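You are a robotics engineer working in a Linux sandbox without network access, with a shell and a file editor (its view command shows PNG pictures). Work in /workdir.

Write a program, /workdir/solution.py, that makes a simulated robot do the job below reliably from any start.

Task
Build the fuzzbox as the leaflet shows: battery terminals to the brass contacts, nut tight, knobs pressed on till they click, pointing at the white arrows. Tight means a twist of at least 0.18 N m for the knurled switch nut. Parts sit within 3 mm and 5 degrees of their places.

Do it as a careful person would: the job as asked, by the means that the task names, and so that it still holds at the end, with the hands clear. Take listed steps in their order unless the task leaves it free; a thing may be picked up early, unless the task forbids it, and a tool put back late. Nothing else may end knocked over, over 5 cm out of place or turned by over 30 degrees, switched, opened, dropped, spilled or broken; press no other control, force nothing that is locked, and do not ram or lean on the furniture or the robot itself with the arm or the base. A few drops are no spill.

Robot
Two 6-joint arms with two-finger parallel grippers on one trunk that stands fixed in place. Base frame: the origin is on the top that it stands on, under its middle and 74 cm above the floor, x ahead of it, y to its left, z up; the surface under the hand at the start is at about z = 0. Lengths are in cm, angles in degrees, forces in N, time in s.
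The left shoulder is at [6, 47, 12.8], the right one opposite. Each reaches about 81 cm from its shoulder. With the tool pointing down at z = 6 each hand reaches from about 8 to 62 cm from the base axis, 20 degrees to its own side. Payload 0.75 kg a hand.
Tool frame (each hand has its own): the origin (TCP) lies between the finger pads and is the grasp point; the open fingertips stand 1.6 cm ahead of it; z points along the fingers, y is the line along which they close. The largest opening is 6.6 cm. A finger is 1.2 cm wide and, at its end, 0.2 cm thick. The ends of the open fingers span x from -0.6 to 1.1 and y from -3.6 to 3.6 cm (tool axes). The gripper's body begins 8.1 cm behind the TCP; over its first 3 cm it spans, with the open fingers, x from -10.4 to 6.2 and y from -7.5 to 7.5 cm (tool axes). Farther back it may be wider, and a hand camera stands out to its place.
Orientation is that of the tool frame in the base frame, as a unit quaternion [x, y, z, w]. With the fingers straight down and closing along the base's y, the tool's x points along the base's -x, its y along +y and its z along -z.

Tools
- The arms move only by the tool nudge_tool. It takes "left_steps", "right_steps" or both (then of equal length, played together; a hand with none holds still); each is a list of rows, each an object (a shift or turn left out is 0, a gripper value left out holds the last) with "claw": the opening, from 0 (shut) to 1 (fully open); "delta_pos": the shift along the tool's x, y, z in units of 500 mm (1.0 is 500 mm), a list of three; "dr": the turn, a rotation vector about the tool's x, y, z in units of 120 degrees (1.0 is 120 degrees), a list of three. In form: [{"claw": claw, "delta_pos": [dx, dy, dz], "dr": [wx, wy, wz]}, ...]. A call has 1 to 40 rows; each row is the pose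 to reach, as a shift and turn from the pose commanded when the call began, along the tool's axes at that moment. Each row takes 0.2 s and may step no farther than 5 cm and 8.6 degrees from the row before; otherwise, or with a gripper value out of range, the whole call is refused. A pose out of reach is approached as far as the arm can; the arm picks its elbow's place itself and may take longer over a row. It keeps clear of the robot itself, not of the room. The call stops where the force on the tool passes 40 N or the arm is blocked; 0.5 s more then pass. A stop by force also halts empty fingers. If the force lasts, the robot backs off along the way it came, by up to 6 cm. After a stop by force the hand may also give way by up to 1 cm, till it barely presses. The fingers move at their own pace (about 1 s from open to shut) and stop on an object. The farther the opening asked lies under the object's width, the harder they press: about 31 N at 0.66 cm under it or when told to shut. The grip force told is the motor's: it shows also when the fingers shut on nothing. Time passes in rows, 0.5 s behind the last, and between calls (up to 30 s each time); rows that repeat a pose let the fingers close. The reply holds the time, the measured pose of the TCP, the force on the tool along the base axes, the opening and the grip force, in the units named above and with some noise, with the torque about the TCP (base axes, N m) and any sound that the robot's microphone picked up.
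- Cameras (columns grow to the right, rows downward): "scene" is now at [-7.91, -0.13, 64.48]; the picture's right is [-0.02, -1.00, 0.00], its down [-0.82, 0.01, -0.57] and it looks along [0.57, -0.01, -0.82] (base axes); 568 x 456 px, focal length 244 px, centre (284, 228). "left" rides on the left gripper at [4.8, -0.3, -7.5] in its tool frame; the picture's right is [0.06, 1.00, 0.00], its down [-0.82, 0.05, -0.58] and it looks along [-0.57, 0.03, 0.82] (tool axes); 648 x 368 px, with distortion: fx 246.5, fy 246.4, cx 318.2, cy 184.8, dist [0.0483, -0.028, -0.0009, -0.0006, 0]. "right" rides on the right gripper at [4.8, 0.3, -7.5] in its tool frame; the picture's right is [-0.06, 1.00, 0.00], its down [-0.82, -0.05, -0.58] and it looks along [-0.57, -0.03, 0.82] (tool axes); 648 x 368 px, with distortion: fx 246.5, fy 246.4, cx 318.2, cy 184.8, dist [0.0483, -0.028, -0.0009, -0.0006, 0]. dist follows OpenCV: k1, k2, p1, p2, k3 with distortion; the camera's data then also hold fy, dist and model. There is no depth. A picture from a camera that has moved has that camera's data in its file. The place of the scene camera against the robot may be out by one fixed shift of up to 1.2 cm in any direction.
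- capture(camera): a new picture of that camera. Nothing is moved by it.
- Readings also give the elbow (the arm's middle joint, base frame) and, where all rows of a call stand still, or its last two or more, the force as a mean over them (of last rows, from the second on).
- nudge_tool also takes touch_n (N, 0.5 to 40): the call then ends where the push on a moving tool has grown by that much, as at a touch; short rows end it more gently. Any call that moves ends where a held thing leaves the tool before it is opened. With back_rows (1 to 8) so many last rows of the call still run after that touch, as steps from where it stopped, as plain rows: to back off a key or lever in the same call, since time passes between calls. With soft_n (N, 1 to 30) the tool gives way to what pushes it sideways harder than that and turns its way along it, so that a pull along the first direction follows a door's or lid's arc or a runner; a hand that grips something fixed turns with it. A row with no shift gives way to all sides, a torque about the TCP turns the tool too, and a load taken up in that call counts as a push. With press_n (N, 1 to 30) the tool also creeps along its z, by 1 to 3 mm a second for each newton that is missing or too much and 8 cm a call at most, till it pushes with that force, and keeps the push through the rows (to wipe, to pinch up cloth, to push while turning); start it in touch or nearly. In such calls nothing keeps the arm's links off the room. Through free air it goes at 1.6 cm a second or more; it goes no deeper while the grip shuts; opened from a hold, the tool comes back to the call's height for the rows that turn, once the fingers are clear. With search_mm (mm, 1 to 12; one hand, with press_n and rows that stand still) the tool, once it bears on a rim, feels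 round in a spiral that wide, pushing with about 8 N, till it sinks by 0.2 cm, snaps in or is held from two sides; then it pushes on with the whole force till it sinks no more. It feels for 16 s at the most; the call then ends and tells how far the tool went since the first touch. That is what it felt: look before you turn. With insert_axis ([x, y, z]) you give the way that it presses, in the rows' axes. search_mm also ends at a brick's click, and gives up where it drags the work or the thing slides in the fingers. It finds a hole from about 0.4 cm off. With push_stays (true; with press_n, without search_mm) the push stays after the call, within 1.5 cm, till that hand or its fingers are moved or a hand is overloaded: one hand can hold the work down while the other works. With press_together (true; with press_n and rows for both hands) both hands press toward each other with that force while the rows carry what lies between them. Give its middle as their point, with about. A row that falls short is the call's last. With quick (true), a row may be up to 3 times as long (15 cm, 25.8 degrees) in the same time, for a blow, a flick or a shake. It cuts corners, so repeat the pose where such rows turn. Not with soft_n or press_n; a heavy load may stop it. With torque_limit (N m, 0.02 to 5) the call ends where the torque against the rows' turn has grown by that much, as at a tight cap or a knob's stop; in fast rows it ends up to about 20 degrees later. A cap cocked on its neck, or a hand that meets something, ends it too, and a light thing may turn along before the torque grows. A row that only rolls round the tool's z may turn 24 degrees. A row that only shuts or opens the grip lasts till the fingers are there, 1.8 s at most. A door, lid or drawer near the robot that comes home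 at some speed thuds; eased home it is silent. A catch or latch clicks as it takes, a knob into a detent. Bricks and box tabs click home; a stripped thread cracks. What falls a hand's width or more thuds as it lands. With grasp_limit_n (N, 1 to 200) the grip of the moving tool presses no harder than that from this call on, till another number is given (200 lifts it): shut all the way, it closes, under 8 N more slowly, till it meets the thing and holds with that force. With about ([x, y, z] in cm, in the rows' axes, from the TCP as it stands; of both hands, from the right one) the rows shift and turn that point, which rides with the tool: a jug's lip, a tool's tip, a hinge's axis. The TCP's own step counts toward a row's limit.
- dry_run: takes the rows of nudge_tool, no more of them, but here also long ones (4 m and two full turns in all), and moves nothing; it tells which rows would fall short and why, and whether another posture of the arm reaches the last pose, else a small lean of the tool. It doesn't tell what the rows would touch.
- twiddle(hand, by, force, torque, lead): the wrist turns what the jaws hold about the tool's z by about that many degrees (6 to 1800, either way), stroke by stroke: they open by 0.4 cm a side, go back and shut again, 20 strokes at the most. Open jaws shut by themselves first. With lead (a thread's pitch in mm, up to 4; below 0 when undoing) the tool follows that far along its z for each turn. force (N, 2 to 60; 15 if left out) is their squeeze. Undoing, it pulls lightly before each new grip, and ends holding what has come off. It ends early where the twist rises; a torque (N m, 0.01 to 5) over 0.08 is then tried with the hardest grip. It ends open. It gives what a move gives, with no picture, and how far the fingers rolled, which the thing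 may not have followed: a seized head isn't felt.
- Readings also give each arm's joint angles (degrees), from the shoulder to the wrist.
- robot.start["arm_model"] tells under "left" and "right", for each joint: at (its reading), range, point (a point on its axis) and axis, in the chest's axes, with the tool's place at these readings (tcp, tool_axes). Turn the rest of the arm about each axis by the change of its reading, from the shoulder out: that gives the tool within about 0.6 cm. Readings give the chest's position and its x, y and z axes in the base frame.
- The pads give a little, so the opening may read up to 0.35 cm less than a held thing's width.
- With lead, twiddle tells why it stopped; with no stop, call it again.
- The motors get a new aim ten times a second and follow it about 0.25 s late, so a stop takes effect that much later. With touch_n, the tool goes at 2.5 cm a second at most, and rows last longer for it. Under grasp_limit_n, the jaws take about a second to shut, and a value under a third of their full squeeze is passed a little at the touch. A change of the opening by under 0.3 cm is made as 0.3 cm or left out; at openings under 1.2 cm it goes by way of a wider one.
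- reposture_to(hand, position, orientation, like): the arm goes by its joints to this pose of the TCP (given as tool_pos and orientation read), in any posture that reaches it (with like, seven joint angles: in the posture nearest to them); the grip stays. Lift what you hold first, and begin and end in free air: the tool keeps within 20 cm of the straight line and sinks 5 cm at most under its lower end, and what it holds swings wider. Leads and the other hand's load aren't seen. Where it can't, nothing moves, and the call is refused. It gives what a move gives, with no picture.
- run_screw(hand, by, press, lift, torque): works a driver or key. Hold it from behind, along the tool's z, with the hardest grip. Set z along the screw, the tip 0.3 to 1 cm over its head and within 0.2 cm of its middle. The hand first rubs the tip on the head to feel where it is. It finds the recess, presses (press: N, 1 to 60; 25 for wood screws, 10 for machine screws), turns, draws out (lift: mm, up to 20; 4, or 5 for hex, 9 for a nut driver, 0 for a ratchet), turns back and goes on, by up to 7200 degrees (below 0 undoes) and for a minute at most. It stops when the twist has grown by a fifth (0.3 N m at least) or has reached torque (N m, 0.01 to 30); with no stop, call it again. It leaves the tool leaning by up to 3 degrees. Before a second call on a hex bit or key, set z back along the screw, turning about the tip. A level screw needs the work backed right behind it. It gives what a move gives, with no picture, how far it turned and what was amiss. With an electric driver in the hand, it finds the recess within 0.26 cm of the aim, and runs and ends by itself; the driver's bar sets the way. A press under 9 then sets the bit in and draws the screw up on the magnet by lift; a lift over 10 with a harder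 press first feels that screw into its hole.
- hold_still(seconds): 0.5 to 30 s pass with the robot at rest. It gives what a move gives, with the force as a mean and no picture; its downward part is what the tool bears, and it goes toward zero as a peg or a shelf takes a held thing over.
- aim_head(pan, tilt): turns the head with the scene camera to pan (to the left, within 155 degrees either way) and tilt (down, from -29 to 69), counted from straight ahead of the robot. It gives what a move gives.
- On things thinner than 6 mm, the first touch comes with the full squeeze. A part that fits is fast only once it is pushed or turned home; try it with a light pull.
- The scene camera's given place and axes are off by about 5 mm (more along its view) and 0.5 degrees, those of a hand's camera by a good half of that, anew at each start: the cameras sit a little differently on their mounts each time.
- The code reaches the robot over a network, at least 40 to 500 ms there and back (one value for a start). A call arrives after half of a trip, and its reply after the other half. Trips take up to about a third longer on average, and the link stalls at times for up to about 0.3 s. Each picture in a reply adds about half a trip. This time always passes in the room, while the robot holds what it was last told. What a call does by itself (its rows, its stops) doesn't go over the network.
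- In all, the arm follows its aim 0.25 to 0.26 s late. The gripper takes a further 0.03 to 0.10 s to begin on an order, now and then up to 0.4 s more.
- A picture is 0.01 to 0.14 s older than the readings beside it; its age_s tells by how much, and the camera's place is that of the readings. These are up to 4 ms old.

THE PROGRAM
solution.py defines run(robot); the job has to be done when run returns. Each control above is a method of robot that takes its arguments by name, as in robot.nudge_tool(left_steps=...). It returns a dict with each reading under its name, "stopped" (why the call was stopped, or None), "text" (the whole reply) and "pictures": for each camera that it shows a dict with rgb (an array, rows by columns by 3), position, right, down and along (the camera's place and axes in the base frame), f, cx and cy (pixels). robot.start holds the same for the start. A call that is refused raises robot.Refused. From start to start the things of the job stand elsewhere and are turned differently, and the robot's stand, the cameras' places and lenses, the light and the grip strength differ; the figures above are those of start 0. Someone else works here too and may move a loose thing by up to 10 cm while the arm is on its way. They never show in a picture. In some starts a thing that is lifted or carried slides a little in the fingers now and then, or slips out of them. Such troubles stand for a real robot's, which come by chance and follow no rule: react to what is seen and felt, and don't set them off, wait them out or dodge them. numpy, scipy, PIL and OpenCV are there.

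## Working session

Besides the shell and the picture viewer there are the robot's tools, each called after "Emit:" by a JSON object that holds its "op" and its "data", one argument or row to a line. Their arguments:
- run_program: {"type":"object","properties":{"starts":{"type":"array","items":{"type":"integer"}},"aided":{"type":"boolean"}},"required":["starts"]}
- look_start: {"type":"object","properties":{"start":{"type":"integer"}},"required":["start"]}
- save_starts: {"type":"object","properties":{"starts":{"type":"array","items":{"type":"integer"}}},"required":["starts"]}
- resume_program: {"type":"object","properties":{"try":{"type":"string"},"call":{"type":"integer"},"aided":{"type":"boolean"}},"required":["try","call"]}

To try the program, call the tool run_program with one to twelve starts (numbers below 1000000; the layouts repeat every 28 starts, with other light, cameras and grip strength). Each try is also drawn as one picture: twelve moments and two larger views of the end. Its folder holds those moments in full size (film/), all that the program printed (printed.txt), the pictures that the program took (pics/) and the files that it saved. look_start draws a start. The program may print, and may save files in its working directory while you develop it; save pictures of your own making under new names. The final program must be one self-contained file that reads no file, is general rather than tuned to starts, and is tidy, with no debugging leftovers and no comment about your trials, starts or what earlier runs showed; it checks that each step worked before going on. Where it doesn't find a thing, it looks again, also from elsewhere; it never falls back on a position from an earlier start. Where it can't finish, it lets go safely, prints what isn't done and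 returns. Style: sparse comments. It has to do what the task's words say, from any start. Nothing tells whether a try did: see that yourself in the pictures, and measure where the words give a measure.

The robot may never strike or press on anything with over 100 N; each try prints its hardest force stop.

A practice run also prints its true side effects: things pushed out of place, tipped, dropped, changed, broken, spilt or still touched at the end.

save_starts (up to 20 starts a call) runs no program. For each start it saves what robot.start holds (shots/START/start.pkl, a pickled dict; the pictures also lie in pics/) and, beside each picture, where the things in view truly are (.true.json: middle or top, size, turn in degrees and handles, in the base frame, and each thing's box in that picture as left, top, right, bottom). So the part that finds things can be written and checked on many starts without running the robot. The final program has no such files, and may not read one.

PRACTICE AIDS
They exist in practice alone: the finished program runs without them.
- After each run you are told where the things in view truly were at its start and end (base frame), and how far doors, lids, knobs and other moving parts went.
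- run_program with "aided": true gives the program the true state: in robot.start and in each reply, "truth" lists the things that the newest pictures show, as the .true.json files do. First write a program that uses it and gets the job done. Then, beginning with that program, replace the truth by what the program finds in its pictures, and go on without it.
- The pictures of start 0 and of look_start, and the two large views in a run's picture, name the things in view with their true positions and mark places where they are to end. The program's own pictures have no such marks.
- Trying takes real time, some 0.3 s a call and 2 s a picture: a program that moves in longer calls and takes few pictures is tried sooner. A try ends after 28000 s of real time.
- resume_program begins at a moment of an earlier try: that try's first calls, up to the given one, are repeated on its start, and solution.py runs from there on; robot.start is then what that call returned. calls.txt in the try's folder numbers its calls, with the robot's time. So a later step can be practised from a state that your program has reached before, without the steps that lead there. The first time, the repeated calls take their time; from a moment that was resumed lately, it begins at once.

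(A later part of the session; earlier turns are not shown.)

```bash
cd /workdir && cat src/4_belief.py src/5_arm.py
```

```text
# ---------------------------------------------------------------- estimation

FULLY_OPEN = 6.6
PAD = np.array([.33, 0, 1.2])


class Frame:
    """A pose with its derivative by the filter's state."""

    def __init__(self, T, slope):
        self.T, self.slope = T, slope

    def __matmul__(self, other):
        return Frame(self.T @ other.T, adjoint(other.T) @ self.slope + other.slope)

    def inverse(self):
        T = inv(self.T)
        return Frame(T, -adjoint(T) @ self.slope)


class Belief:
    SIZE = 120
    MODEL_ERROR = spread(.015, .015, .03, .15, .15, .1)

    def __init__(self):
        self.x, self.P, self.used = np.zeros(self.SIZE), np.zeros((self.SIZE, self.SIZE)), 0

    def add(self, covariance):
        slot = slice(self.used, self.used + 6)
        self.used += 6
        self.reset(slot, covariance)
        return slot

    def reset(self, slot, covariance):
        self.x[slot], self.P[slot], self.P[:, slot] = 0, 0, 0
        self.P[slot, slot] = covariance

    def fade(self, slot, keep, sigmas):
        self.x[slot] *= keep
        self.P[slot] *= keep[:, None]
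        self.P[:, slot] *= keep
        self.P[slot, slot] += np.diag((1 - keep ** 2) * sigmas ** 2)

    def frame(self, T, slot):
        return Frame(bump(T, self.x[slot]), np.eye(self.SIZE)[slot])

    def covariance(self, frame):
        return frame.slope @ self.P @ frame.slope.T + spread(.004, .004, .004, .03, .03, .03)

    def update(self, frame, step, info):
        """Takes in a fit that moved a frame by step, with the information that its picture gave."""
        S = self.covariance(frame)
        soften = np.linalg.inv(np.eye(6) + info @ self.MODEL_ERROR)
        pull, info = soften @ (info @ step + np.linalg.solve(S, step)), soften @ info
        cross = self.P @ frame.slope.T
        gain = cross @ np.linalg.inv(np.eye(6) + info @ S)
        self.x += gain @ pull
        self.P -= gain @ info @ cross.T
        self.P = (self.P + self.P.T) / 2


class Hold:
    """A way to grip a part, by a frame with y along the closing line and z toward the hand."""

    def __init__(self, width, point, yaw=0, roll=0, leans=(0, 8, -8, 15, -15, 22, -22)):
        self.width, self.point, self.leans = width, np.array(point, float), leans
        self.T = flat(*point, yaw) @ pose(R=rot([roll, 0, 0]))
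        self.opening = np.clip(width + 1.3, 2, FULLY_OPEN)

    def grasp(self, yaw, lean):
        return self.T @ hand_down((0, 0, 0), yaw, lean) @ pose(-PAD)


class Part:
    """A thing whose pose is kept against its parent: the room, a hand or the base."""

    def __init__(self, belief, name, model, size, seat, entry=0., slack=0., holds=(), spare_holds=()):
        """seat: its place on the base; entry, slack: how far above that it can catch; spare holds serve to turn it over."""
        self.belief, self.name, self.model, self.size = belief, name, model, np.array(size, float)
        self.seat, self.entry, self.slack, self.holds, self.spare_holds = seat, entry, slack, holds, spare_holds
        self.round, self.long = size[0] == size[1], size[0] > 10
        self.hold, self.origin, self.mounted, self.upset = None, None, False, False
        self.slot, self.parent, self.local = belief.add(np.zeros((6, 6))), None, None

    def lose(self):
        self.parent = self.local = None

    def put(self, local, covariance, parent=None):
        self.parent, self.local = parent, local
        self.belief.reset(self.slot, covariance)

    def loosen(self, covariance):
        self.belief.P[self.slot, self.slot] += covariance

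    def turn(self, angle):
        self.belief.x[self.slot][5] += angle

    def frame(self):
        own = self.belief.frame(self.local, self.slot)
        return own if self.parent is None else self.parent.frame() @ own

    @property
    def T(self):
        return self.frame().T

    @property
    def relative(self):
        return bump(self.local, self.belief.x[self.slot])

    def corners(self, T=None):
        x, y, z = self.size / [2, 2, 1]
        return apply(self.T if T is None else T, oblong(-x, x, -y, y, 0) + oblong(-x, x, -y, y, z))

    def room(self, points):
        """How near the points come to its solids."""
        local = apply(inv(self.T), points)
        return min((local @ solid.normals.T - solid.offsets).max(1).min() for solid in self.model)

    def distance(self, points):
        local = apply(inv(self.T), points) - [0, 0, self.size[2] / 2]
        if self.round:
            local[:, 0], local[:, 1] = norm(local[:, :2]), 0
        outside = abs(local) - self.size / 2
        return norm(np.maximum(outside, 0)) + np.minimum(outside.max(1), 0)


# ---------------------------------------------------------------- arms

class Arm:
    """One arm: its kinematics, the errors of its readings, and moves that allow for its friction."""

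    JOINTS = [0, 1, 3, 4, 5, 6]
    PLAY = np.array([.07, .1, .1, .15, .15, .15])
    # How far a joint stays behind its aim: by sag and by friction, each plus a part per cm of gravity's lever
    SAG, SAG_RATE = np.array([0, .1, -1.1, 0, .07, 0]), np.array([0, .027, -.024, .04, .02, 0])
    RUB, RUB_RATE = np.array([.2, .15, .4, .25, .32, .32]), np.array([0, -.018, -.005, 0, 0, 0])
    LEAST_REVERSAL = np.array([.04, .2, .1, .1, .1, .15])
    SOFTNESS = np.array([1, 1, .45, 2, 2, 2])

    def __init__(self, robot, side, belief):
        self.robot, self.side, self.belief = robot, side, belief
        start = robot.start
        spec, chest = start["arm_model"][side], np.array(start["chest position"])
        self.q0, self.limits = (np.array(spec[key])[self.JOINTS] for key in ("at", "range"))
        self.pivots, self.axes = np.array(spec["point"])[self.JOINTS] + chest, unit(np.array(spec["axis"])[self.JOINTS])
        self.tool0 = pose(spec["tcp"] + chest, Rotation.from_matrix(np.transpose(spec["tool_axes"])).as_matrix())
        self.sense = -np.sign(self.axes[0, 2])
        self.mount = inv(self.read_pose(start)) @ camera_pose(start["pictures"][side])
        self.offsets = belief.add(spread(1.5, 2, 2, 2, 2, 2))
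        self.flex = belief.add(spread(0, .015, .015, .02, .02, 0))
        self.play = belief.add(spread(*self.PLAY))
        into_camera = adjoint(self.mount)
        self.mount_error = belief.add(into_camera @ spread(.22, .22, .27, .3, .3, .3) @ into_camera.T)
        self.q, self.way, self.trim = self.q0, np.ones(6), np.zeros((2, 6))
        self.sent, self.adrift, self.clicked, self.twin = self.read_pose(start), True, False, None
        self.read(start)

    def read_pose(self, reply):
        return pose(reply[self.side + "_tool_pos"], Rotation.from_quat(reply[self.side + "_orientation"]).as_matrix())

    def read(self, reply):
        self.opening, self.force = reply[self.side + "_gripper_width"], np.array(reply[self.side + "_ft_force"])
        self.twist = reply[self.side + "_wrist_torque"][2]
        self.listen(reply)
        self.stands_at(self.solve(self.read_pose(reply), np.array(reply[self.side + "_joint angles"])[self.JOINTS]))

    def listen(self, reply):
        self.clicked |= any(sound in str(reply.get("heard")) for sound in ("snap", "click"))

    def stands_at(self, q):
        travel = abs(q - self.q)
        self.belief.fade(self.play, np.exp(-travel / 25 - travel.max() / 100 - .3 * np.tanh(travel)), self.PLAY)
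        self.q = q

    def forward(self, q):
        """The tool's pose, and its shift and turn per degree of each joint."""
        T, axes, pivots = np.eye(4), [], []
        for axis, pivot, R in zip(self.axes, self.pivots, rot(self.axes * (q - self.q0)[:, None])):
            axes.append(T[:3, :3] @ axis)
            pivots.append(apply(T, pivot))
            T = T @ pose(pivot - R @ pivot, R)
        T = T @ self.tool0
        return T, np.vstack([np.cross(axes, T[:3, 3] - pivots).T * RAD, np.transpose(axes)])

    def solve(self, T, q):
        for _ in range(25):
            now, J = self.forward(q)
            miss = np.r_[T[:3, 3] - now[:3, 3], rotvec(T[:3, :3] @ now[:3, :3].T)]
            step = np.linalg.solve(J.T @ J + 1e-5 * np.eye(6), J.T @ miss)
            q = q + step / max(1, abs(step).max() / 20)
            if abs(step).max() < 1e-3:
                break
        return q

    def levers(self, q):
        return self.forward(q)[1][2] / RAD

    def error(self, q):
        """True minus read joint angles."""
        x = self.belief.x
        return x[self.offsets] + x[self.play] + x[self.flex] * (self.levers(q) + [0, 45, 30, 0, 0, 0])

    def frame(self):
        T, J = self.forward(self.q + self.error(self.q))
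        J = np.vstack([T[:3, :3].T @ J[:3], T[:3, :3].T @ J[3:]])
        slope = np.zeros((6, Belief.SIZE))
        slope[:, self.offsets] = slope[:, self.play] = J
        slope[:, self.flex] = J * (self.levers(self.q) + [0, 45, 30, 0, 0, 0])
        return Frame(T, slope)

    @property
    def T(self):
        return self.frame().T

    def camera(self):
        return self.frame() @ self.belief.frame(self.mount, self.mount_error)

    def look(self):
        reply = self.robot.capture(camera=self.side)
        self.listen(reply)
        view = View(reply["pictures"][self.side])
        view.T, view.arm = self.camera().T, self
        view.hide_fingers(self.T, self.opening)
        return view

    def joints_for(self, T, q):
        """The reading at which the tool truly stands at T, or None if that is out of easy reach."""
        true = self.solve(T, q + self.error(q))
        q = true - self.error(true - self.error(q))
        easy = (q > self.limits[:, 0] + 4).all() and (q < self.limits[:, 1] - 4).all() and q[2] > 8 and q[4] > 8
        return q if easy and norm(self.forward(true)[0][:3, 3] - T[:3, 3]) < .01 else None

    def outward(self, point):
        away = point[:2] - self.pivots[0, :2]
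        return np.arctan2(away[1], away[0]) / RAD

    def wrist_roll(self, T):
        return wrap(heading(T) - 180 - self.outward(T[:3, 3]))

    def posture(self, T):
        """Like joints_for, from scratch: elbow up and the wrist not wound."""
        guess = [-self.sense * self.outward(T[:3, 3]), 10, 90, 0, 80, self.sense * self.wrist_roll(T)]
        return self.joints_for(T, np.array(guess))

    def reaches(self, T, bend=20):
        """Whether the tool can stand at T with the elbow still bent by so much."""
        q = self.posture(T)
        return q is not None and (q + self.error(q))[2] > bend

    def leaned(self, T, bend=20):
        """T, with the fingers leaned from or toward the shoulder as far as the reach calls for."""
        sideways = rot([0, 0, self.outward(T[:3, 3])])[:, 1]
        for lean in sorted(range(-40, 41, 4), key=abs):
            hand = pose(T[:3, 3], rot(lean * sideways) @ T[:3, :3])
            if self.reaches(hand, bend):
                return hand
        raise Trouble(f"the {self.side} arm can't reach {np.round(T[:3, 3])}")

    def lag(self, q, way):
        levers = self.levers(q)
        return (self.SAG + self.SAG_RATE * levers + way * (self.RUB + self.RUB_RATE * levers)
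                + np.where(way > 0, *self.trim))

    def path(self, stops, pace):
        """Joint readings along straight lines through the stops; the wrist rolls the way that is open."""
        T, q, path = self.T, self.q, []
        for stop in stops:
            stop = self.leaned(stop, 10)
            roll = self.wrist_roll(stop) + self.outward(stop[:3, 3]) - self.wrist_roll(T) - self.outward(T[:3, 3])
            rest = rotvec(stop[:3, :3] @ (rot([0, 0, roll]) @ T[:3, :3]).T)
            shift, first, end = stop[:3, 3] - T[:3, 3], q, self.posture(stop)
            count = int(max(norm(shift) / 2.5, (abs(roll) + norm(rest)) / 6.5) / pace) + 1
            for s in np.arange(1, count + 1) / count:
                ahead = self.joints_for(pose(T[:3, 3] + s * shift, rot(s * rest) @ rot([0, 0, s * roll]) @ T[:3, :3]), q)
                if ahead is None:
                    ahead = first + s * (end - first)
                path += list(np.linspace(q, ahead, int(abs(ahead - q)[:3].max() / (8 * pace)) + 2)[1:])
                q = ahead
            T = stop
        return path

    def spare_shoulder(self, q, least):
        """Keeps the shoulder from rising, as its friction is the worst; a slight lean of the hand makes up for it."""
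        J, others = self.forward(q)[1] * np.array([30, 30, 30, 1, 1, 1])[:, None], [0, 2, 3, 4, 5]
        more = np.clip(least - q[1], 0, 1.2)
        return q + more * np.insert(np.linalg.lstsq(J[:, others], -J[:, 1], rcond=None)[0], 1, 1)

    def move(self, *stops, pace=1., opening=None, sinking=False, touching=False, pushes=(0,)):
        """Goes through the stops, aiming each joint ahead by its friction and learning from what is left over.

        It ends with a row for each push: degrees by which the shoulder bears down, the other joints keeping the force upright.
        """
        at, way, aims, before = self.q, self.way.copy(), [], self.q
        for q in self.path(stops, pace):
            if sinking or touching:
                q = self.spare_shoulder(q, self.q[1] + .01)
            turns_back = (q - at) * way < -self.LEAST_REVERSAL
            moves = turns_back | ((q - at) * way > 0)
            way = np.where(turns_back, -way, way)
            if touching or sinking and q[1] >= self.q[1]:
                way[1], moves[1] = 1, True
            at = np.where(moves, q, at)
            aims.append(at + self.lag(at, way) - way * self.LEAST_REVERSAL * ~moves)
        levers = self.levers(at)
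        pressing = [aims[-1] + push * self.SOFTNESS * levers / levers[1] for push in pushes]
        stopped = self.send([self.forward(aim)[0] for aim in aims + pressing], opening)
        self.way = way
        if stopped:
            raise Trouble(stopped)
        if touching:
            return
        miss = aims[-1] - self.q - self.lag(self.q, way)
        if self.adrift or abs(miss).max() > 4:
            return self.resync()
        telling = ((self.q - before) * way > .08) | (miss * way > 0)
        self.trim += telling * np.clip(miss, -.6, .6) * np.where([way > 0, way < 0], .35, .2)

    def reach(self, T, across=.15, along=.2, tries=3):
        """Comes down to T and mends what is left over."""
        for _ in range(tries):
            miss = T[:3, 3] - self.T[:3, 3]
            if norm(miss[:2]) < across and abs(miss[2]) < along and norm(gap(T, self.T)[3:]) < 1.5:
                break
            if miss[2] > along or norm(gap(T, self.T)[3:5]) > 1.2:
                self.move(raised(T, .6))
            self.move(T, sinking=True)

    def pulse(self, T, push):
        """Presses at T and eases off within one call, as a click is only heard during a call."""
        self.move(T, touching=True, pushes=push * np.array([.4, .7, 1, 1, 1, 1, .5, 0]))

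    def settled(self):
        """The aim that puts every joint in the middle of its friction, where it stays put best."""
        return self.forward(self.q + (self.lag(self.q, 1) + self.lag(self.q, -1)) / 2)[0]

    def resync(self):
        """Gives the arm, which must be free to move, a known aim again."""
        self.sent, self.adrift = self.settled(), False
        self.read(self.robot.reposture_to(hand=self.side, position=list(self.sent[:3, 3]),
                                          orientation=list(Rotation.from_matrix(self.sent[:3, :3]).as_quat()),
                                          like=list(np.insert(self.q, 2, 0))))

    def grip(self, opening):
        self.send([self.settled()] * (3 if opening else 6), opening)

    def roll(self, angle, step=20, **options):
        """Turns the wrist alone, clockwise from above; tells whether it was stopped."""
        turns = np.linspace(0, angle, int(np.ceil(abs(angle) / step)) + 1)[1:]
        self.way[5] = -self.sense * np.sign(angle)
        return self.command([np.r_[np.zeros(5), turn] for turn in turns], **options)

    def send(self, poses, opening=None):
        """Commands the poses in turn, in rows short enough for the robot; tells why it stopped, if it did."""
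        rows, last = [], self.sent
        for T in poses:
            step = gap(last, T)
            count = int(max(norm(step[:3]) / 4.8, norm(step[3:]) / 8.3)) + 1
            rows += [bump(last, step * (i + 1) / count) for i in range(count)]
            last = T
        for batch in np.array_split(rows, (len(rows) + 19) // 20):
            stopped = self.command([gap(self.sent, T) for T in batch], opening)
            if stopped:
                return stopped

    def command(self, steps, opening=None, **options):
        rows = [{"delta_pos": list(step[:3] / 50), "dr": list(step[3:] / 120)} for step in steps]
        if opening is not None:
            rows[0]["claw"] = float(np.clip(opening / FULLY_OPEN, 0, 1))
        reply = self.robot.nudge_tool(**{self.side + "_steps": rows}, **options)
        self.read(reply)
        self.sent = bump(self.sent, steps[-1])
        if reply["stopped"]:
            self.twin.read(reply)
            for arm in (self, self.twin):
                arm.sent, arm.adrift = arm.read_pose(reply), True
        return reply["stopped"]
```

```bash
cd /workdir && cat src/6_job.py
```

```text
# ---------------------------------------------------------------- the workplace

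MAT_Z = 1.1
DECK = PLATE_TOP + COVER_HEIGHT


def gripper_points(opening):
    sections = np.array([finger_section(side, opening, z) for z in (1.7, 1, .2, -.6, -1.5, -2.5) for side in (1, -1)])
    roots = [(x, side * (opening / 2 + y), z) for side in (1, -1) for x in (-2.5, 2) for y, z in ((3, -3), (5, -5))]
    body = [(x, y, -8.1) for x in np.linspace(-10.4, 6.2, 9) for y in np.linspace(-7.5, 7.5, 8)]
    return np.vstack([*sections, *(sections[:, ::2] + sections[:, 1::2]) / 2, roots, body, (6.5, 0, -6)])


def kit(belief):
    """The base and what goes on it, in the leaflet's order."""
    new, all_round = partial(Part, belief), range(0, 360, 8)
    return [new("base", base_model(), (16, 5.8, PIN_TOP), flat()),
            new("battery", battery_model(), (4.8, 2.6, 1.75), flat(BATTERY_X, 0, TRAY), 1.4, .28,
                [Hold(2.6, (.15, 0, .85))],
                [Hold(2.6, (.15, 0, .87), leans=all_round), Hold(4.8, (0, 0, .87), yaw=90, leans=all_round),
                 *[Hold(1.75, (.15, .5 * side, .87), roll=-90 * side) for side in (1, -1)]]),
            new("circuit board", board_model(), (11, 4.4, 2.9), flat(BOARD_X, 0, POST_TOP), 1, .3,
                [Hold(4.4, (0, 0, -.25)), Hold(1.6, (SHAFTS[1] - BOARD_X, 0, .95))],
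                [Hold(.16, (0, 1.7 * side, .08), roll=-90 * side) for side in (1, -1)]),
            new("cover", cover_model(), (16, 5.8, COVER_HEIGHT), flat(0, 0, PLATE_TOP), 2.1, .25,
                [Hold(5.8, (0, 0, 2.1))],
                [hold for side in (1, -1) for hold in (Hold(COVER_HEIGHT, (0, 2.1 * side, 1.7), roll=-90 * side),
                                                       Hold(.2, (0, 2.8 * side, 1), roll=180))]),
            new("nut", nut_model(), (2.8, 2.8, 1.2), flat(SWITCH, 0, DECK + THREAD), 1.35, .5,
                [Hold(2.8, (0, 0, .7))], [Hold(2.8, (0, 0, .6), yaw=90, leans=all_round)]),
            *[new("knob", knob_model(), (2, 2, 1.7), flat(x, 0, DECK + .1), 1.22, .95,
                  [Hold(2, (0, 0, 1))], [Hold(2, (0, 0, .85), yaw=90, leans=all_round)]) for x in SHAFTS]]


def pointer_turn(view, T):
    """How far a knob's white line is turned from where the pose T has it."""
    turns = np.arange(-180, 180, 3)
    line = np.c_[np.zeros(8), np.linspace(.3, .75, 8), np.full(8, 1.7)]
    uv = np.array([view.project(apply(T @ flat(yaw=turn), line)) for turn in turns])
    return turns[(sample(view.image, uv).min(2) * view.shows(uv)).mean(1).argmax()]


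def pointer_slant(view, T):
    """The same, finely, for a pose that is nearly right; None if the line isn't plainly seen."""
    along, across, turn = np.linspace(.15, .8, 14), np.linspace(-.34, .34, 35), 0
    for _ in range(3):
        uv = view.project(apply(T, np.stack(np.broadcast_arrays(across, along[:, None], 1.72), -1)))
        grey = sample(view.image, uv).min(2)
        white = np.maximum(grey - .35 * grey.max(1, keepdims=True) - .65 * np.percentile(grey, 20), 0)
        middles = white @ across / np.maximum(white.sum(1), 1e-6)
        slope, aside = np.polyfit(along, middles, 1)
        T, turn = T @ flat(aside, yaw=-np.arctan(slope) / RAD), turn - np.arctan(slope) / RAD
    plain = np.std(middles - slope * along) < .015 and white.max(1).min() > 30 and abs(turn) < 15
    return turn if plain else None


class Bench:
    """The arms and the parts: where they are, and how the hands get about among them."""

    def __init__(self, robot):
        self.robot, self.belief = robot, Belief()
        self.arms = self.left, self.right = Arm(robot, "left", self.belief), Arm(robot, "right", self.belief)
        self.left.twin, self.right.twin = self.right, self.left
        self.base, self.battery, self.board, self.cover, self.nut, *self.knobs = self.parts = kit(self.belief)
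        self.plan, self.far_edge, self.scene_shift, self.busy, self.turned = None, np.inf, np.zeros(2), None, 0.

    # ---- seeing

    def known(self, but=None):
        return [part for part in self.parts if part.local is not None and part is not but]

    def held_by(self, arm):
        return next((part for part in self.parts if part.parent is arm), None)

    def fit(self, view, part, turns=None):
        camera = view.arm.camera()
        view.T = camera.T
        others = [(other.model, other.T) for other in self.known(but=part)]
        return Fit(view, part.model, part.T, self.belief.covariance(camera.inverse() @ part.frame()), others, turns)

    def track(self, view, part, least=20, share=.55):
        """Measures a part about where it is thought to be; tells whether it was there."""
        fit = self.fit(view, part, [0] if part.round else None)
        there = fit.count >= least * (.6 if fit.share > .9 else 1) and fit.share >= share and fit.surprise < 7
        self.debug(view, part, fit, there)
        if there:
            seen = inv(view.T) @ (self.pointing(view, fit.T) if part in self.knobs else fit.T)
            self.belief.update(view.arm.camera().inverse() @ part.frame(), gap(part.T, fit.T), fit.info)
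            view.T = view.arm.camera().T
            if part in self.knobs:
                part.turn(wrap(heading(view.T @ seen) - heading(part.T)))
        return there

    def pointing(self, view, T):
        """A knob's pose, turned to its white line; on a shaft, its top is parallel to the cover."""
        top = inv(self.base.T) @ T @ flat(z=1.7)
        if norm(top[:3, 3] - np.array([(x, 0, DECK + 2) for x in SHAFTS])).min() < 1:
            T = self.base.T @ flat(*top[:3, 3], heading(top)) @ flat(z=-1.7)
        return T @ flat(yaw=pointer_slant(view, T) or 0)

    def debug(self, view, part, fit, good):
        pass

    def outermost(self):
        return next((part for part in (self.cover, self.board) if part.mounted), self.base)

    def track_pedal(self, view, least=30):
        parts = [self.base, self.board] if self.outermost() is self.board else [self.outermost()]
        return any([self.track(view, part, 50 if part is self.cover else least, .65) for part in parts])

    def locate_pedal(self, view):
        """Like track_pedal, allowing for it having been pushed."""
        for doubt in (.03, .3, 1):
            self.may_have_shifted(doubt)
            if self.track_pedal(view, 50):
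                return True
        return False

    def may_have_shifted(self, doubt=.12):
        self.base.loosen(spread(doubt, doubt, 0, 0, 0, 7 * doubt))

    def see_fingers(self, view):
        arm = view.arm
        hand = self.belief.frame(arm.mount, arm.mount_error).inverse()
        view.T, view.free[:] = arm.camera().T, True
        fit = Fit(view, fingers_model(arm.opening), arm.T, self.belief.covariance(hand), turns=[0])
        if fit.count > 20 and fit.share > .7:
            self.belief.update(hand, gap(arm.T, fit.T), fit.info)
        view.T = arm.camera().T
        view.hide_fingers(arm.T, arm.opening)

    def rest_height(self, part):
        return MAT_Z + (1 if part is self.board else 0)

    def lay(self, part, xy, yaw, doubt=1., turn=5.):
        """Takes a part to be lying loose at about this place."""
        slant = 6 if part is self.cover else .4
        part.put(flat(*xy, self.rest_height(part), yaw), spread(doubt, doubt, .05 * slant + .04, slant, slant, turn))

    def spots(self, plan, part):
        """Where a plan may show a loose part; only a fallen one of its own colour is looked for on other things."""
        def claimed(xy):
            return any(other.distance([(*xy, other.T[2, 3] + .5)])[0] < .3 for other in self.known(but=part)
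                       if other.size[0] >= part.size[0] and not isinstance(other.parent, Arm))
        if part.upset and not part.round:
            return plan.spots(part.name, self.far_edge, 1.8)
        return [(xy, yaw) for xy, yaw in plan.spots(part.name, self.far_edge) if not claimed(xy)]

    def overview(self, level=1.1):
        for arm in self.arms:
            self.park(arm)
        view = View(self.robot.capture(camera="scene")["pictures"]["scene"])
        view.T[:2, 3] += self.scene_shift
        return Plan(view, MAT_Z + level)

    def spot_pedal(self):
        """Finds the pedal roughly, from above."""
        top = self.outermost()
        plan = self.overview(top.seat[2, 3] + (2.6 if top is self.cover else 1.1))
        spots = plan.spots(top.name, plan.far_edge())
        if not spots:
            raise Trouble("the pedal's base is not in sight")
        (xy, yaw), was = spots[0], -90 if self.base.local is None else heading(self.base.T)
        there = flat(*xy, MAT_Z + .32, was + wrap(2 * (yaw - was)) / 2) @ flat(-top.seat[0, 3])
        self.base.put(there, spread(1, 1, .12, .1, .1, 3))

    def survey(self):
        """Finds the loose parts roughly, from above."""
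        self.plan = self.overview()
        self.far_edge = self.plan.far_edge()
        loose = [part for part in self.parts[1:] if part.parent is None]
        for part in loose:
            part.local = None
        for part in sorted(loose, key=lambda part: -part.size[0]):
            spots = self.spots(self.plan, part)
            if part in self.knobs:
                spots = sorted(spots[:sum(knob.local is None for knob in self.knobs)], key=lambda spot: -spot[0][1])
            for xy, yaw in spots[:1]:
                self.lay(part, xy, yaw)

    def search(self, part):
        """Looks all round the pedal, with the hands' cameras, for a part that doesn't show from above."""
        for y, (x, yaw) in product((0, 17, -17, 32), ((10, 0), (-4, 100), (-9, 0))):
            point = self.base.T[:3, 3] + (x, y, 0)
            arm = self.nearer_arm(point)
            view = self.look_at(arm, point, 18, arm.outward(point) + yaw * (1 if arm is self.left else -1))
            for spot in self.spots(Plan(view, MAT_Z + 1.1), part)[:1]:
                return self.lay(part, *spot)
        raise Trouble(f"the {part.name} is not in sight")

    def guesses(self, part, xy, yaw):
        """The places, headings and turns about them to try for a part that shows as a patch."""
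        if part.long:
            return [(apply(flat(*xy, yaw=yaw), (x, 0, 0))[:2], yaw + turn, None) for x in (0, -3, 3) for turn in (0, 180)]
        if part.round:
            return [(xy, yaw, [0])]
        return [(xy, yaw + turn, range(-40, 50, 10)) for turn in (0, 90, 180, 270)]

    def recognise(self, view, part):
        """Finds a loose part anywhere near where it was, whichever way it is turned."""
        was, fits = (part.T[:2, 3], heading(part.T)), []
        spots = self.spots(Plan(view, self.rest_height(part) + part.size[2] * .6), part)
        for spot in sorted(spots, key=lambda spot: norm(spot[0] - was[0]))[:2] + [was]:
            for xy, yaw, turns in self.guesses(part, *spot):
                self.lay(part, xy, yaw, 1 if part.long else .6, 8 if part.long else 90)
                fits.append(self.fit(view, part, turns))
            best = max(fits, key=lambda fit: fit.merit)
            if best.share > .75 and best.count > 25:
                break
        self.lay(part, best.T[:2, 3], heading(best.T), .5, 4)
        if part in self.knobs:
            self.lay(part, best.T[:2, 3], heading(best.T) + pointer_turn(view, best.T), .5, 6)
        return self.track(view, part, 25)

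    def examine(self, part):
        """Finds a part that may have fallen, any way up, from its outlines and edges in several views."""
        rough = flat(*part.T[:2, 3], MAT_Z + 1.1, heading(part.T))
        middle, arm = rough[:3, 3], self.nearer_arm(rough[:3, 3])
        distance, along = 6 + .7 * part.size[0], arm.outward(middle) + wrap(2 * (heading(rough) - arm.outward(middle))) / 2
        views = [self.look_at(arm, middle, distance, along + turn, distance / 4 - 2.8, 22) for turn in (-100, 100, 0)]
        others = [(other.model, other.T) for other in self.known(but=part)]
        poses = poses_from_outlines([Plan(view, middle[2]) for view in views], part.name, part.model[0], rough)
        if not poses:
            return False
        _, T = max((fit_views(views, part.model, T, others) for T in poses), key=lambda fit: fit[0])
        part.put(T, spread(.12, .12, .12, 1.5, 1, 1))
        return part.corners()[:, 2].min() > -.7 and self.track(views[-1], part)

    # ---- moving

    def clearance(self, hand, opening, but=None, loose_only=False, floor=0.):
        points = apply(hand, gripper_points(opening))
        if points[:, 2].min() < floor + .1:
            return -1
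        others = [other for other in self.known(but) if not isinstance(other.parent, Arm)]
        room = [other.room(points) for other in others
                if not (loose_only and self.base in (other, other.parent) and other not in self.knobs)]
        return min(room + [(self.far_edge + .5 * points[:, 2] - points[:, 0]).min()])

    def ceiling(self, start, end, radius, but=None):
        """The top of the tallest thing within radius of a level line."""
        line = np.linspace(start[:3, 3], end[:3, 3], 30)
        tops = [MAT_Z]
        for other in self.known(but):
            line[:, 2] = other.T[2, 3] + .5
            if not isinstance(other.parent, Arm) and other.distance(line).min() < radius:
                tops.append(other.corners()[:, 2].max())
            if other is self.base and norm(line - apply(other.T, (SWITCH, 0, .5))).min() < radius + 1.5:
                tops.append(other.T[2, 3] + BUTTON_TOP)
        return max(tops)

    def safe_levels(self, arm, start, goal):
        """The two poses, each raised till the hand and its load clear the things between them."""
        held = self.held_by(arm)
        points = gripper_points(arm.opening)
        if held:
            points = np.vstack([points, apply(inv(arm.T), held.corners())])
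        turned = [points @ T[:3, :3].T for T in (start, goal)]
        radius = max(norm(p[p[:, 2] < p[:, 2].min() + 2.5, :2]).max() for p in turned)
        level = self.ceiling(start, goal, max(5., radius + 1.5)) + 1.2
        for T in (start, goal):
            for _ in range(2):
                lift = level - apply(T, points)[:, 2].min()
                T = arm.leaned(raised(T, lift)) if lift > .1 else T
            yield T

    def travel(self, arm, goal, **options):
        """Up as far as the things on the way call for, across, and down to the goal."""
        self.take_turn(arm)
        ends = arm.T, goal
        arm.move(*[T for T, end in zip(self.safe_levels(arm, *ends), ends) if T[2, 3] > end[2, 3] + .3], goal, **options)

    def park(self, arm):
        side, empty = 1 if arm is self.left else -1, self.held_by(arm) is None
        home = hand_down((27, 35 * side, 20 if empty else 12), -30 * side)
        if norm(arm.T[:3, 3] - home[:3, 3]) > 4:
            self.busy = arm
            self.travel(arm, home, pace=1.3 if empty else 1)
        if self.busy is arm:
            self.busy = None

    def take_turn(self, arm):
        if self.busy not in (None, arm):
            self.park(self.busy)
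        self.busy = arm

    def nearer_arm(self, point):
        return min(self.arms, key=lambda arm: norm(point[:2] - arm.pivots[0, :2]))

    def look_at(self, arm, point, distance, yaw, back=-1., lean=0):
        out = arm.outward(point)
        for turn, pitch in [(yaw, lean), (yaw, 12), (yaw, -12), (out, 0), (out, 15), (out, 30), (out + 180, -15)]:
            hand = hand_down(point, turn, pitch) @ pose((back, 0, -distance))
            if arm.reaches(hand) and self.clearance(hand, FULLY_OPEN) > 1:
                self.take_turn(arm)
                self.travel(arm, hand)
                if arm.opening < FULLY_OPEN - .3:
                    arm.grip(FULLY_OPEN)
                return arm.look()
        raise Trouble(f"the {arm.side} hand can't get to look at {np.round(point)}")

    def calibrate(self):
        """Lets each hand see the base from several sides."""
        self.robot.aim_head(pan=3, tilt=57)
        self.spot_pedal()
        rough = self.base.T[:2, 3]
        for arm, side in ((self.right, 1), (self.left, -1)):
            seen = 0
            for yaw, pitch, distance in ((30, 20, 14), (-50, -15, 9), (0, 5, 9), (85, 20, 9)):
                hand = hand_down(self.base.T[:3, 3] + (0, -side, 1), side * yaw, pitch) @ pose((-1, 0, -distance))
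                if arm.reaches(hand):
                    self.take_turn(arm)
                    arm.move(hand)
                    view = arm.look()
                    self.see_fingers(view)
                    seen += self.track(view, self.base, 60)
            if seen < 2:
                raise Trouble(f"the {arm.side} hand doesn't see the base")
        self.scene_shift = self.base.T[:2, 3] - rough

    def find_pedal(self, arm):
        """Finds the pedal anew, with the help of an empty hand."""
        self.spot_pedal()
        middle = apply(self.base.T, (0, 0, DECK))
        if not any(self.locate_pedal(self.look_at(arm, middle, 11, yaw)) for yaw in (0, arm.outward(middle))):
            raise Trouble("the pedal is not in sight")
```

```bash
cd /workdir && cat src/7_steps.py
```

```text
# ---------------------------------------------------------------- the job

NUT_GAP, STROKE, TIGHT = 4, 300, .3


class Job(Bench):

    # ---- picking

    def hand_for(self, part, height, grasp=None):
        """Where the hand is when its part is this high above its seat."""
        return raised(self.base.T @ part.seat, height) @ (inv(part.relative) if grasp is None else grasp)

    def at_seat(self, part):
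        return norm(self.offset(part)[:3]) < .8

    def room_to_take(self, part, hold, hand):
        floor = min(MAT_Z, part.corners()[:, 2].min())
        return min(self.clearance(T, hold.opening, part, self.at_seat(part), floor) for T in (hand, backed(hand, 2)))

    def plan_grasp(self, part):
        """The arm, hold and grasp that serve both for taking the part and for putting it on its seat."""
        options, nearer = [], self.nearer_arm(part.T[:3, 3])
        hold = part.holds[-1 if part.upset else 0]
        for yaw, lean, arm in product(range(0, 360, 15) if part.round else (0, 180), hold.leans, self.arms):
            grasp = hold.grasp(yaw, lean)
            here, there = part.T @ grasp, self.hand_for(part, 0, grasp)
            if part is self.nut:
                there = self.hand_for(part, 0, flat(yaw=-arm.wrist_roll(there)) @ grasp)
            rolls = [arm.wrist_roll(here), arm.wrist_roll(there)]
            options.append((abs(lean) / 10 + (norm(rolls) / 170) ** 2 + (arm is not nearer), arm, grasp, here, there))
        least, best = np.inf, None
        for cost, arm, grasp, here, there in sorted(options, key=lambda option: option[0]):
            if cost >= least or tilt(part.T) > 45:
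                break
            room = min(self.room_to_take(part, hold, here), self.clearance(there, hold.opening, part, True))
            cost += 6 * max(0, 1 - room) ** 2
            top = raised(there, BUTTON_TOP + 1 - part.seat[2, 3])
            if room > .1 and cost < least and all(arm.reaches(T) for T in (top, raised(here, 4), there, here)):
                least, best = cost, (arm, hold, grasp)
        return best

    def plan_turn(self, part):
        """The arm, hold, grasp and goal that leave a part on a free spot, and as near upright as can be."""
        options, lying = [], np.arctan2(part.T[2, 1], part.T[2, 2]) / RAD
        rolls = [(side * roll, roll) for roll in (0, 15, 30, 45, 90, 104) for side in (1, -1) if roll < 50 or tilt(part.T) > 150]
        for hold in [*part.holds, *part.spare_holds]:
            for grasp in (hold.grasp(yaw, lean) for yaw in (0, 180) for lean in hold.leans):
                here = part.T @ grasp
                room = self.room_to_take(part, hold, here) if tilt(here) > 125 else -1
                for roll, cost in rolls + [(lying, 300)] if room > .1 else []:
                    goal = pose(R=rot([roll, 0, 0])) @ flat(z=-part.size[2] / 2)
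                    goal = raised(goal, MAT_Z - part.corners(goal)[:, 2].min())
                    heights = [apply(T, gripper_points(hold.opening))[-73:, 2].min() - MAT_Z for T in (here, goal @ grasp)]
                    cost += 30 * max(0, 1 - room) + 15 * max(0, 2.5 - min(heights)) - (tilt(here) + tilt(goal @ grasp)) / 20
                    if min(heights) > .7:
                        options.append((cost, hold, grasp, goal))
        spots = self.plan.free_spots(part.T[:2, 3], part.size[0] / 2 + 4)[:4]
        for _, hold, grasp, goal in sorted(options, key=lambda option: option[0])[:80]:
            here = part.T @ grasp
            for arm in sorted(self.arms, key=lambda arm: norm(here[:3, 3] - arm.pivots[0])):
                if arm.reaches(here) and arm.reaches(raised(here, 6)):
                    goals = [flat(*xy, yaw=yaw) @ goal for xy in spots for yaw in range(0, 360, 30)]
                    for T in sorted(goals, key=lambda T: norm(gap(here, T @ grasp) / [1, 1, 1, 10, 10, 10])):
                        there = T @ grasp
                        if (self.clearance(there, hold.opening, part, floor=MAT_Z) > 1
                                and arm.reaches(there) and arm.reaches(raised(there, 7))):
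                            return arm, hold, grasp, T
        raise Trouble(f"no way to take the {part.name}")

    def find(self, part):
        fresh = part.local is None or part.upset
        if fresh:
            self.survey()
        if part.local is None:
            if part.round and self.find_on_seat(part):
                return
            self.search(part)
        if not part.upset:
            top = apply(part.T, (0, 0, part.size[2]))
            arm = self.nearer_arm(top)
            yaw = arm.outward(top) / 2
            if part.long:
                yaw += wrap(2 * (heading(part.T) - yaw)) / 2
            if self.recognise(self.look_at(arm, top, 9 if part.long else 7, yaw, part.size[0] / 2 - 2.5), part):
                return
        elif self.examine(part):
            return
        part.lose()
        part.upset ^= fresh
        raise Trouble(f"the {part.name} is not where it was")

    def find_on_seat(self, part):
        part.put(part.seat, spread(.3, .3, .6, 5, 5, 5), self.base)
        top = apply(part.T, (0, 0, part.size[2]))
        for yaw in (0, 60, -60):
            view = self.look_at(self.nearer_arm(top), top, 8, yaw)
            if self.locate_pedal(view) and self.track(view, part, 25, .7):
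                return True
        part.lose()

    def take(self, part, arm, hold, grasp):
        """Closes a hand on a part where it lies."""
        self.travel(arm, backed(part.T @ grasp, min(3.5, part.size[2] - hold.point[2] + 1.8)), opening=hold.opening)
        self.expect(arm.look(), part, .5)
        arm.reach(backed(part.T @ grasp, 1.1), across=.2, along=.4, tries=2)
        arm.reach(part.T @ grasp)
        self.expect(arm.look(), part, .4)
        held = inv(arm.T) @ part.T
        if part.parent is None:
            part.origin = part.T
        arm.grip(0)
        if abs(arm.opening - hold.width) > .5:
            arm.grip(hold.opening)
            raise Trouble(f"the {part.name} is not in the hand")
        held[1, 3] -= apply(held, hold.point)[1]
        part.put(held, np.zeros((6, 6)), arm)
        part.hold, arm.clicked = hold, False
        self.may_have_slid(part)

    def expect(self, view, part, share):
        if self.track(view, part, share=share):
            return
        part.loosen(spread(.4, .4, .2, 2, 2, 3))
        if not self.track(view, part, 30, .7):
            part.lose()
            raise Trouble(f"the {part.name} is not where it was")

    def pick(self, part, arm, hold, grasp):
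        lift = 2 + (part.entry if norm(self.offset(part)[:3]) < 3 else 0)
        self.take(part, arm, hold, grasp)
        arm.move(raised(arm.T, lift))
        self.check_hold(part)

    def fetch(self, part):
        """Picks a part up fit for its seat; one that lies badly is first set straight."""
        for _ in range(4):
            if part.parent is None:
                self.find(part)
            plan = self.plan_grasp(part)
            if plan:
                return self.pick(part, *plan)
            *plan, goal = self.plan_turn(part)
            self.pick(part, *plan)
            part.origin = goal
            self.put_down(part)
        raise Trouble(f"the {part.name} doesn't come to lie upright")

    def put_down(self, part):
        arm = part.parent
        there = part.origin @ inv(part.relative)
        if self.at_seat(part) or norm(gap(arm.T, there) / [1, 1, 9, 10, 10, 10]) > 1:
            self.travel(arm, raised(there, 2.5))
        arm.move(raised(there, .6), sinking=True)
        arm.move(there, touching=True)
        arm.grip(part.hold.opening)
        part.lose()
        part.upset = True
        arm.move(backed(arm.T, 5))

    def may_have_slid(self, part, far=1):
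        A = adjoint(inv(pose(PAD)) @ part.relative)
        part.loosen(A @ spread(.12 * far, .04, .12 * far, .7, 2.5 * far, 3 if part.round else .7) @ A.T)

    def check_hold(self, part):
        """Sees how a part sits in the hand; gives the view."""
        arm = part.parent
        if arm.opening < part.hold.width - .6:
            raise Trouble(f"the {part.name} has slipped out")
        view = arm.look()
        for far in (1, 4):
            self.may_have_slid(part, far)
            if self.track(view, part, 16, .36) and apply(part.relative, part.hold.point)[2] < PAD[2] + .65:
                return view
        raise Trouble(f"the {part.name} sits badly in the hand")

    # ---- placing

    def offset(self, part):
        return gap(self.base.T @ part.seat, part.T)

    def lookout(self, part):
        """A pose above the seat from which the hand sees the pedal past its load."""
        arm, low = part.parent, self.hand_for(part, part.entry)
        above = next(self.safe_levels(arm, low, low))
        if not part.long:
            return above
        shifts = [pose(self.base.T[:3, :3] @ (x, y, 0)) @ above for x in (-2, 2, 0) for y in (7, -7)]
        return min(shifts, key=lambda T: norm(T[:3, 3] - arm.pivots[0]) + 100 * (T[0, 3] < 18 or not arm.reaches(T)))

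    def bring(self, part):
        arm = part.parent
        self.travel(arm, self.lookout(part))
        if not self.locate_pedal(self.check_hold(part)):
            self.find_pedal(arm.twin)
            self.travel(arm, self.lookout(part))
            if not self.locate_pedal(self.check_hold(part)):
                raise Trouble("the pedal is not in sight")
        low = self.hand_for(part, part.entry)
        arm.move(next(self.safe_levels(arm, low, low)))

    def sink(self, part, floor):
        """Takes a held part down in short steps, till it bears on something."""
        arm, height = part.parent, self.offset(part)[2]
        while height > floor:
            height = max(floor, height - .5)
            arm.move(self.hand_for(part, height), touching=True, pushes=(0, 0))
            if arm.force[2] > 8 or self.offset(part)[2] > height + .4:
                return

    def lower(self, part):
        """Sets a held part on its seat, rubbing it to and fro where it catches; tells whether it got there."""
        arm, floor = part.parent, .55 if part in self.knobs else -.6
        arm.reach(self.hand_for(part, part.entry + .45), across=.08, along=.25)
        self.sink(part, floor)
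        for side, y in (-1, 0), (1, .18), (-1, -.18), (1, .36), (-1, -.36):
            height = self.offset(part)[2]
            if height < part.slack - .1:
                break
            hand = self.hand_for(part, height - .1)
            sweep = [pose(self.base.T[:3, :3] @ (side * x, y, 0)) @ hand for x in (0, .15, .3, .15, 0, -.15, -.3, -.15, 0)]
            arm.move(*sweep, touching=True)
            if self.offset(part)[2] < height - .15:
                self.sink(part, floor)
        if part in self.knobs and arm.clicked:
            return True
        self.may_have_shifted()
        self.track_pedal(self.check_hold(part))
        miss = self.offset(part)
        return miss[2] < part.slack and norm(miss[3:5]) < (6 if part.round else 3.5)

    def insert(self, part):
        arm = part.parent
        arm.move(self.hand_for(part, part.entry + 1), sinking=True)
        for _ in range(3):
            view = self.check_hold(part)
            if not self.track_pedal(view) and self.cover.mounted and not self.locate_pedal(view):
                raise Trouble("the pedal is not in sight")
            if self.lower(part):
                return
            arm.move(raised(arm.T, part.entry + .9 - self.offset(part)[2]))
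        raise Trouble(f"the {part.name} doesn't go in")

    def let_go(self, part):
        """Leaves a part on the pedal and takes the hand up."""
        arm, local = part.parent, inv(self.base.T) @ part.T
        arm.grip(part.hold.opening)
        part.put(local, spread(.1, .1, .15, 2, 2, 2), self.base)
        part.mounted |= part in self.knobs and arm.clicked
        arm.move(raised(arm.T, 3.5))
        self.may_have_shifted(.05)
        return arm.look()

    def confirm(self, view, part):
        """Checks that a part sits in its place, and takes it as a piece of the pedal from then on."""
        self.track_pedal(view)
        if not self.track(view, part):
            part.lose()
            part.upset = True
            raise Trouble(f"the {part.name} is not on the pedal")
        miss = self.offset(part)
        self.debug_miss(part, miss)
        if norm(miss[:2]) > .4 or miss[2] > min(part.slack + .15, .6) or norm(miss[3:5]) > (8 if part.round else 4):
            raise Trouble(f"the {part.name} sits askew")
        if part.long:
            self.may_have_shifted()
            part.put(part.seat, spread(.03, .03, .03, .15, .1, .2), self.base)
        part.mounted = part not in self.knobs
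        self.track_pedal(view)

    def debug_miss(self, part, miss):
        pass

    def present(self, part):
        """Brings a part, from wherever it is, down onto its seat."""
        self.fetch(part)
        if part is self.nut:
            part.seat = part.seat @ flat(yaw=-part.parent.wrist_roll(self.hand_for(part, 0)))
        self.bring(part)
        self.insert(part)

    def mount(self, part):
        self.present(part)
        self.confirm(self.let_go(part), part)

    # ---- the nut

    def steady(self, arm):
        """Sets shut fingertips on the far end of the cover, so that the pedal can't spin."""
        if not self.locate_pedal(self.look_at(arm, apply(self.base.T, (-3, 0, DECK)), 8, heading(self.base.T))):
            self.find_pedal(arm)
        tips = self.base.T @ hand_down((-7, -1.3, DECK), -8, 55) @ pose((-.87, 0, -1.7))
        arm.move(raised(tips, 3), opening=0)
        arm.reach(raised(tips, .8))
        self.hold_down(arm, tips)
        if abs(arm.T[2, 3] - tips[2, 3]) > .5:
            raise Trouble("the hand misses the cover")
        self.busy = None

    def hold_down(self, arm, tips):
        arm.move(raised(tips, -.2), touching=True, pushes=(0, .5, 1, 1.5))

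    def switch(self):
        return apply(self.base.T, (SWITCH, 0, DECK))

    def round_nut(self, arm, roll, height, inset=0.):
        """The hand's pose round the switch, with the fingertips this high above the cover."""
        return hand_down(self.switch() + (0, 0, height + 1.7), arm.outward(self.switch()) + roll) @ pose((-inset, 0, 0))

    def regrip_nut(self, arm, inset):
        """Winds the wrist back and grips the nut, this far from the wrist's axis toward the middle of the pads."""
        arm.grip(NUT_GAP)
        arm.roll(arm.wrist_roll(arm.T) - STROKE / 2)
        if arm.adrift:
            arm.resync()
        if not self.locate_pedal(arm.look()):
            raise Trouble("the pedal is not in sight")
        height = .45 + .7 * max(0, THREAD - PITCH * self.turned / 360)
        arm.reach(self.round_nut(arm, STROKE / 2, height, inset), across=.13, along=.2)
        arm.grip(0)
        self.check_nut(arm)

    def check_nut(self, arm):
        if abs(arm.opening - 2.6) > .22:
            raise Trouble("the nut is not between the fingers")

    def run_down(self, arm):
        """Turns the nut stroke by stroke, till it meets resistance."""
        for _ in range(15):
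            self.regrip_nut(arm, .1)
            far_to_go = self.turned + 2 * STROKE < 360 * THREAD / PITCH
            if self.turned < 3 * STROKE:
                arm.move(raised(arm.T, -.15), touching=True)
            stopped = arm.roll(STROKE, 20 if far_to_go else 10, torque_limit=.14)
            self.check_nut(arm)
            self.turned += STROKE / 2 - arm.wrist_roll(arm.T)
            if stopped:
                return
        raise Trouble("the nut doesn't take the thread")

    def snug_up(self, arm):
        """Turns the nut by a few degrees at a time; tells whether it got tight."""
        self.regrip_nut(arm, .25)
        twists = [0]
        while min(twists[-2:]) < TIGHT and arm.wrist_roll(arm.T) > STROKE / 2 - 70:
            arm.roll(8 if twists[-1] < .12 else 4 if twists[-1] < TIGHT else 2)
            self.check_nut(arm)
            twists.append(arm.twist)
        print("turned", self.turned, "twists", twists)
        return min(twists[-2:]) >= TIGHT

    def tighten(self):
        arm = self.nearer_arm(self.switch())
        self.steady(arm.twin)
        self.travel(arm, self.round_nut(arm, 0, 2.6), opening=NUT_GAP)
        self.may_have_shifted()
        if not self.locate_pedal(arm.look()):
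            raise Trouble("the pedal is not in sight")
        arm.reach(self.round_nut(arm, 0, 1))
        for _ in range(4):
            self.run_down(arm)
            self.hold_down(arm.twin, arm.twin.T)
            if self.snug_up(arm):
                break
        else:
            raise Trouble("the nut doesn't get tight")
        self.empty(arm)
        self.empty(arm.twin)
        self.park(arm.twin)
        self.nut.put(flat(SWITCH, 0, DECK), spread(.03, .03, .3, .3, .3, 1), self.base)
        view = self.look_at(arm, self.switch(), 8, 0)
        if self.locate_pedal(view) and self.track(view, self.nut) and self.nut.relative[2, 3] > DECK + .65:
            raise Trouble("the nut binds before it is down")
        print("nut height", self.nut.relative[2, 3] - DECK)

    # ---- the knobs

    def press_in_grip(self, knob):
        """Pushes a knob down its shaft ever harder, keeping it pointed at its arrow, till it clicks or slides in the grip."""
        arm, push = knob.parent, 0
        start, shaft, height, held = arm.T, pose(knob.T[:3, 3]), self.offset(knob)[2], knob.relative[2, 3]
        for _ in range(14):
            if arm.clicked or push > 3 or knob.relative[2, 3] < held - .2:
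                return
            askew = self.offset(knob)[5]
            turn = wrap(heading(arm.T) - heading(start)) - askew * (abs(askew) > .6)
            hand = shaft @ flat(yaw=turn) @ inv(shaft) @ start
            if abs(askew) < 1.3:
                push += .6
                arm.pulse(raised(hand, -height), push)
            else:
                arm.move(raised(hand, -height * (push > 0)), touching=True)
            if not arm.clicked:
                self.track_pedal(self.check_hold(knob))

    def press_with_tips(self, arm, knob):
        tips = pose(apply(self.base.T @ knob.seat, (0, 0, knob.size[2])), arm.T[:3, :3]) @ pose((-.37, 0, -1.7))
        arm.move(raised(tips, 1.5), opening=0)
        arm.reach(raised(tips, .7))
        for push in np.arange(1.4, 4.5, .6):
            arm.pulse(tips, push)
            if arm.clicked:
                break
        missed = arm.T[2, 3] < tips[2, 3] - .5
        arm.move(raised(tips, 3), opening=knob.hold.opening)
        if missed:
            raise Trouble("the fingertips miss the knob")
        return arm.look()

    def regrip_knob(self, knob):
        plan = self.plan_grasp(knob)
        if not plan:
            raise Trouble("no way to take the knob")
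        self.take(knob, *plan)

    def press_on(self, knob):
        if knob.mounted:
            return
        if knob.parent is self.base and self.at_seat(knob):
            self.regrip_knob(knob)
        else:
            self.present(knob)
        arm = knob.parent
        self.press_in_grip(knob)
        view = self.let_go(knob)
        if not arm.clicked:
            self.confirm(view, knob)
            view = self.press_with_tips(arm, knob)
        knob.mounted = True
        self.track_pedal(view)
        self.track(view, knob)
        self.debug_miss(knob, self.offset(knob))

    def sees_pointer(self, view, knob):
        knob.loosen(spread(.05, .05, .05, .5, .5, 4))
        return self.track(view, knob, 16, .36) and pointer_slant(view, knob.T) is not None

    def turn_knob(self, knob):
        """Turns a knob on its shaft, in small steps, till its line meets the arrow."""
        self.regrip_knob(knob)
        arm, way = knob.parent, np.sign(self.offset(knob)[5])
        for _ in range(12):
            view = arm.look()
            if not (self.sees_pointer(view, knob) and self.locate_pedal(view)) or way * self.offset(knob)[5] < .6:
                break
            arm.roll(way * np.clip(abs(self.offset(knob)[5]), 1.5, 6))
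        self.let_go(knob)

    def point_knobs(self):
        """Looks where the knobs point, and turns those that miss their arrows."""
        unchecked = set(self.knobs)
        for look, yaw in enumerate((0, 25, -25) * 3):
            middle = apply(self.base.T, (SHAFTS[1], 0, DECK + 1.8))
            view = self.look_at(self.busy or self.nearer_arm(middle), middle, 4, heading(self.base.T) + 90 + yaw)
            seen = [knob for knob in self.knobs if knob in unchecked and self.locate_pedal(view) and self.sees_pointer(view, knob)]
            for knob in seen:
                self.debug_miss(knob, self.offset(knob))
                if abs(self.offset(knob)[5]) < 2 + look / 6:
                    unchecked.remove(knob)
                else:
                    self.turn_knob(knob)
            if not unchecked:
                return
        raise Trouble("a knob doesn't point at its arrow")

    # ---- the whole

    def empty(self, arm):
        part = self.held_by(arm)
        if part:
            arm.read(self.robot.hold_still(seconds=1))
        if part and arm.opening < part.hold.width - .6:
            part.lose()
            part.upset = True
        elif part and self.at_seat(part):
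            self.let_go(part)
        elif part:
            self.put_down(part)
        elif self.clearance(arm.T, arm.opening) < .5:
            if arm.opening > .5:
                arm.grip(min(FULLY_OPEN, arm.opening + 1.4))
            arm.move(backed(arm.T, 3))

    def clear_hands(self):
        """Empties the hands and takes them away."""
        for step in self.empty, self.park:
            for arm in self.arms:
                for _ in range(3):
                    try:
                        step(arm)
                        break
                    except Trouble as trouble:
                        print("trouble:", trouble)

    def attempt(self, step, *parts):
        for _ in range(8):
            try:
                return step(*parts)
            except Trouble as trouble:
                print("trouble:", trouble)
                self.clear_hands()
        raise Trouble("gave up")

    def build(self):
        if self.base.local is None:
            self.attempt(self.calibrate)
            self.survey()
            self.stage("a")
        for part in self.battery, self.board, self.cover, self.nut:
            if not part.mounted:
                self.attempt(self.mount, part)
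                self.stage(part.name[:3])
        if not self.turned:
            self.attempt(self.tighten)
            self.stage("tight")
        for i, knob in enumerate(self.knobs):
            if not knob.mounted:
                self.attempt(self.press_on, knob)
                self.stage(f"k{i}")
        self.attempt(self.point_knobs)
        self.clear_hands()

    def stage(self, name):
        pass


def run(robot):
    Job(robot).build()
```

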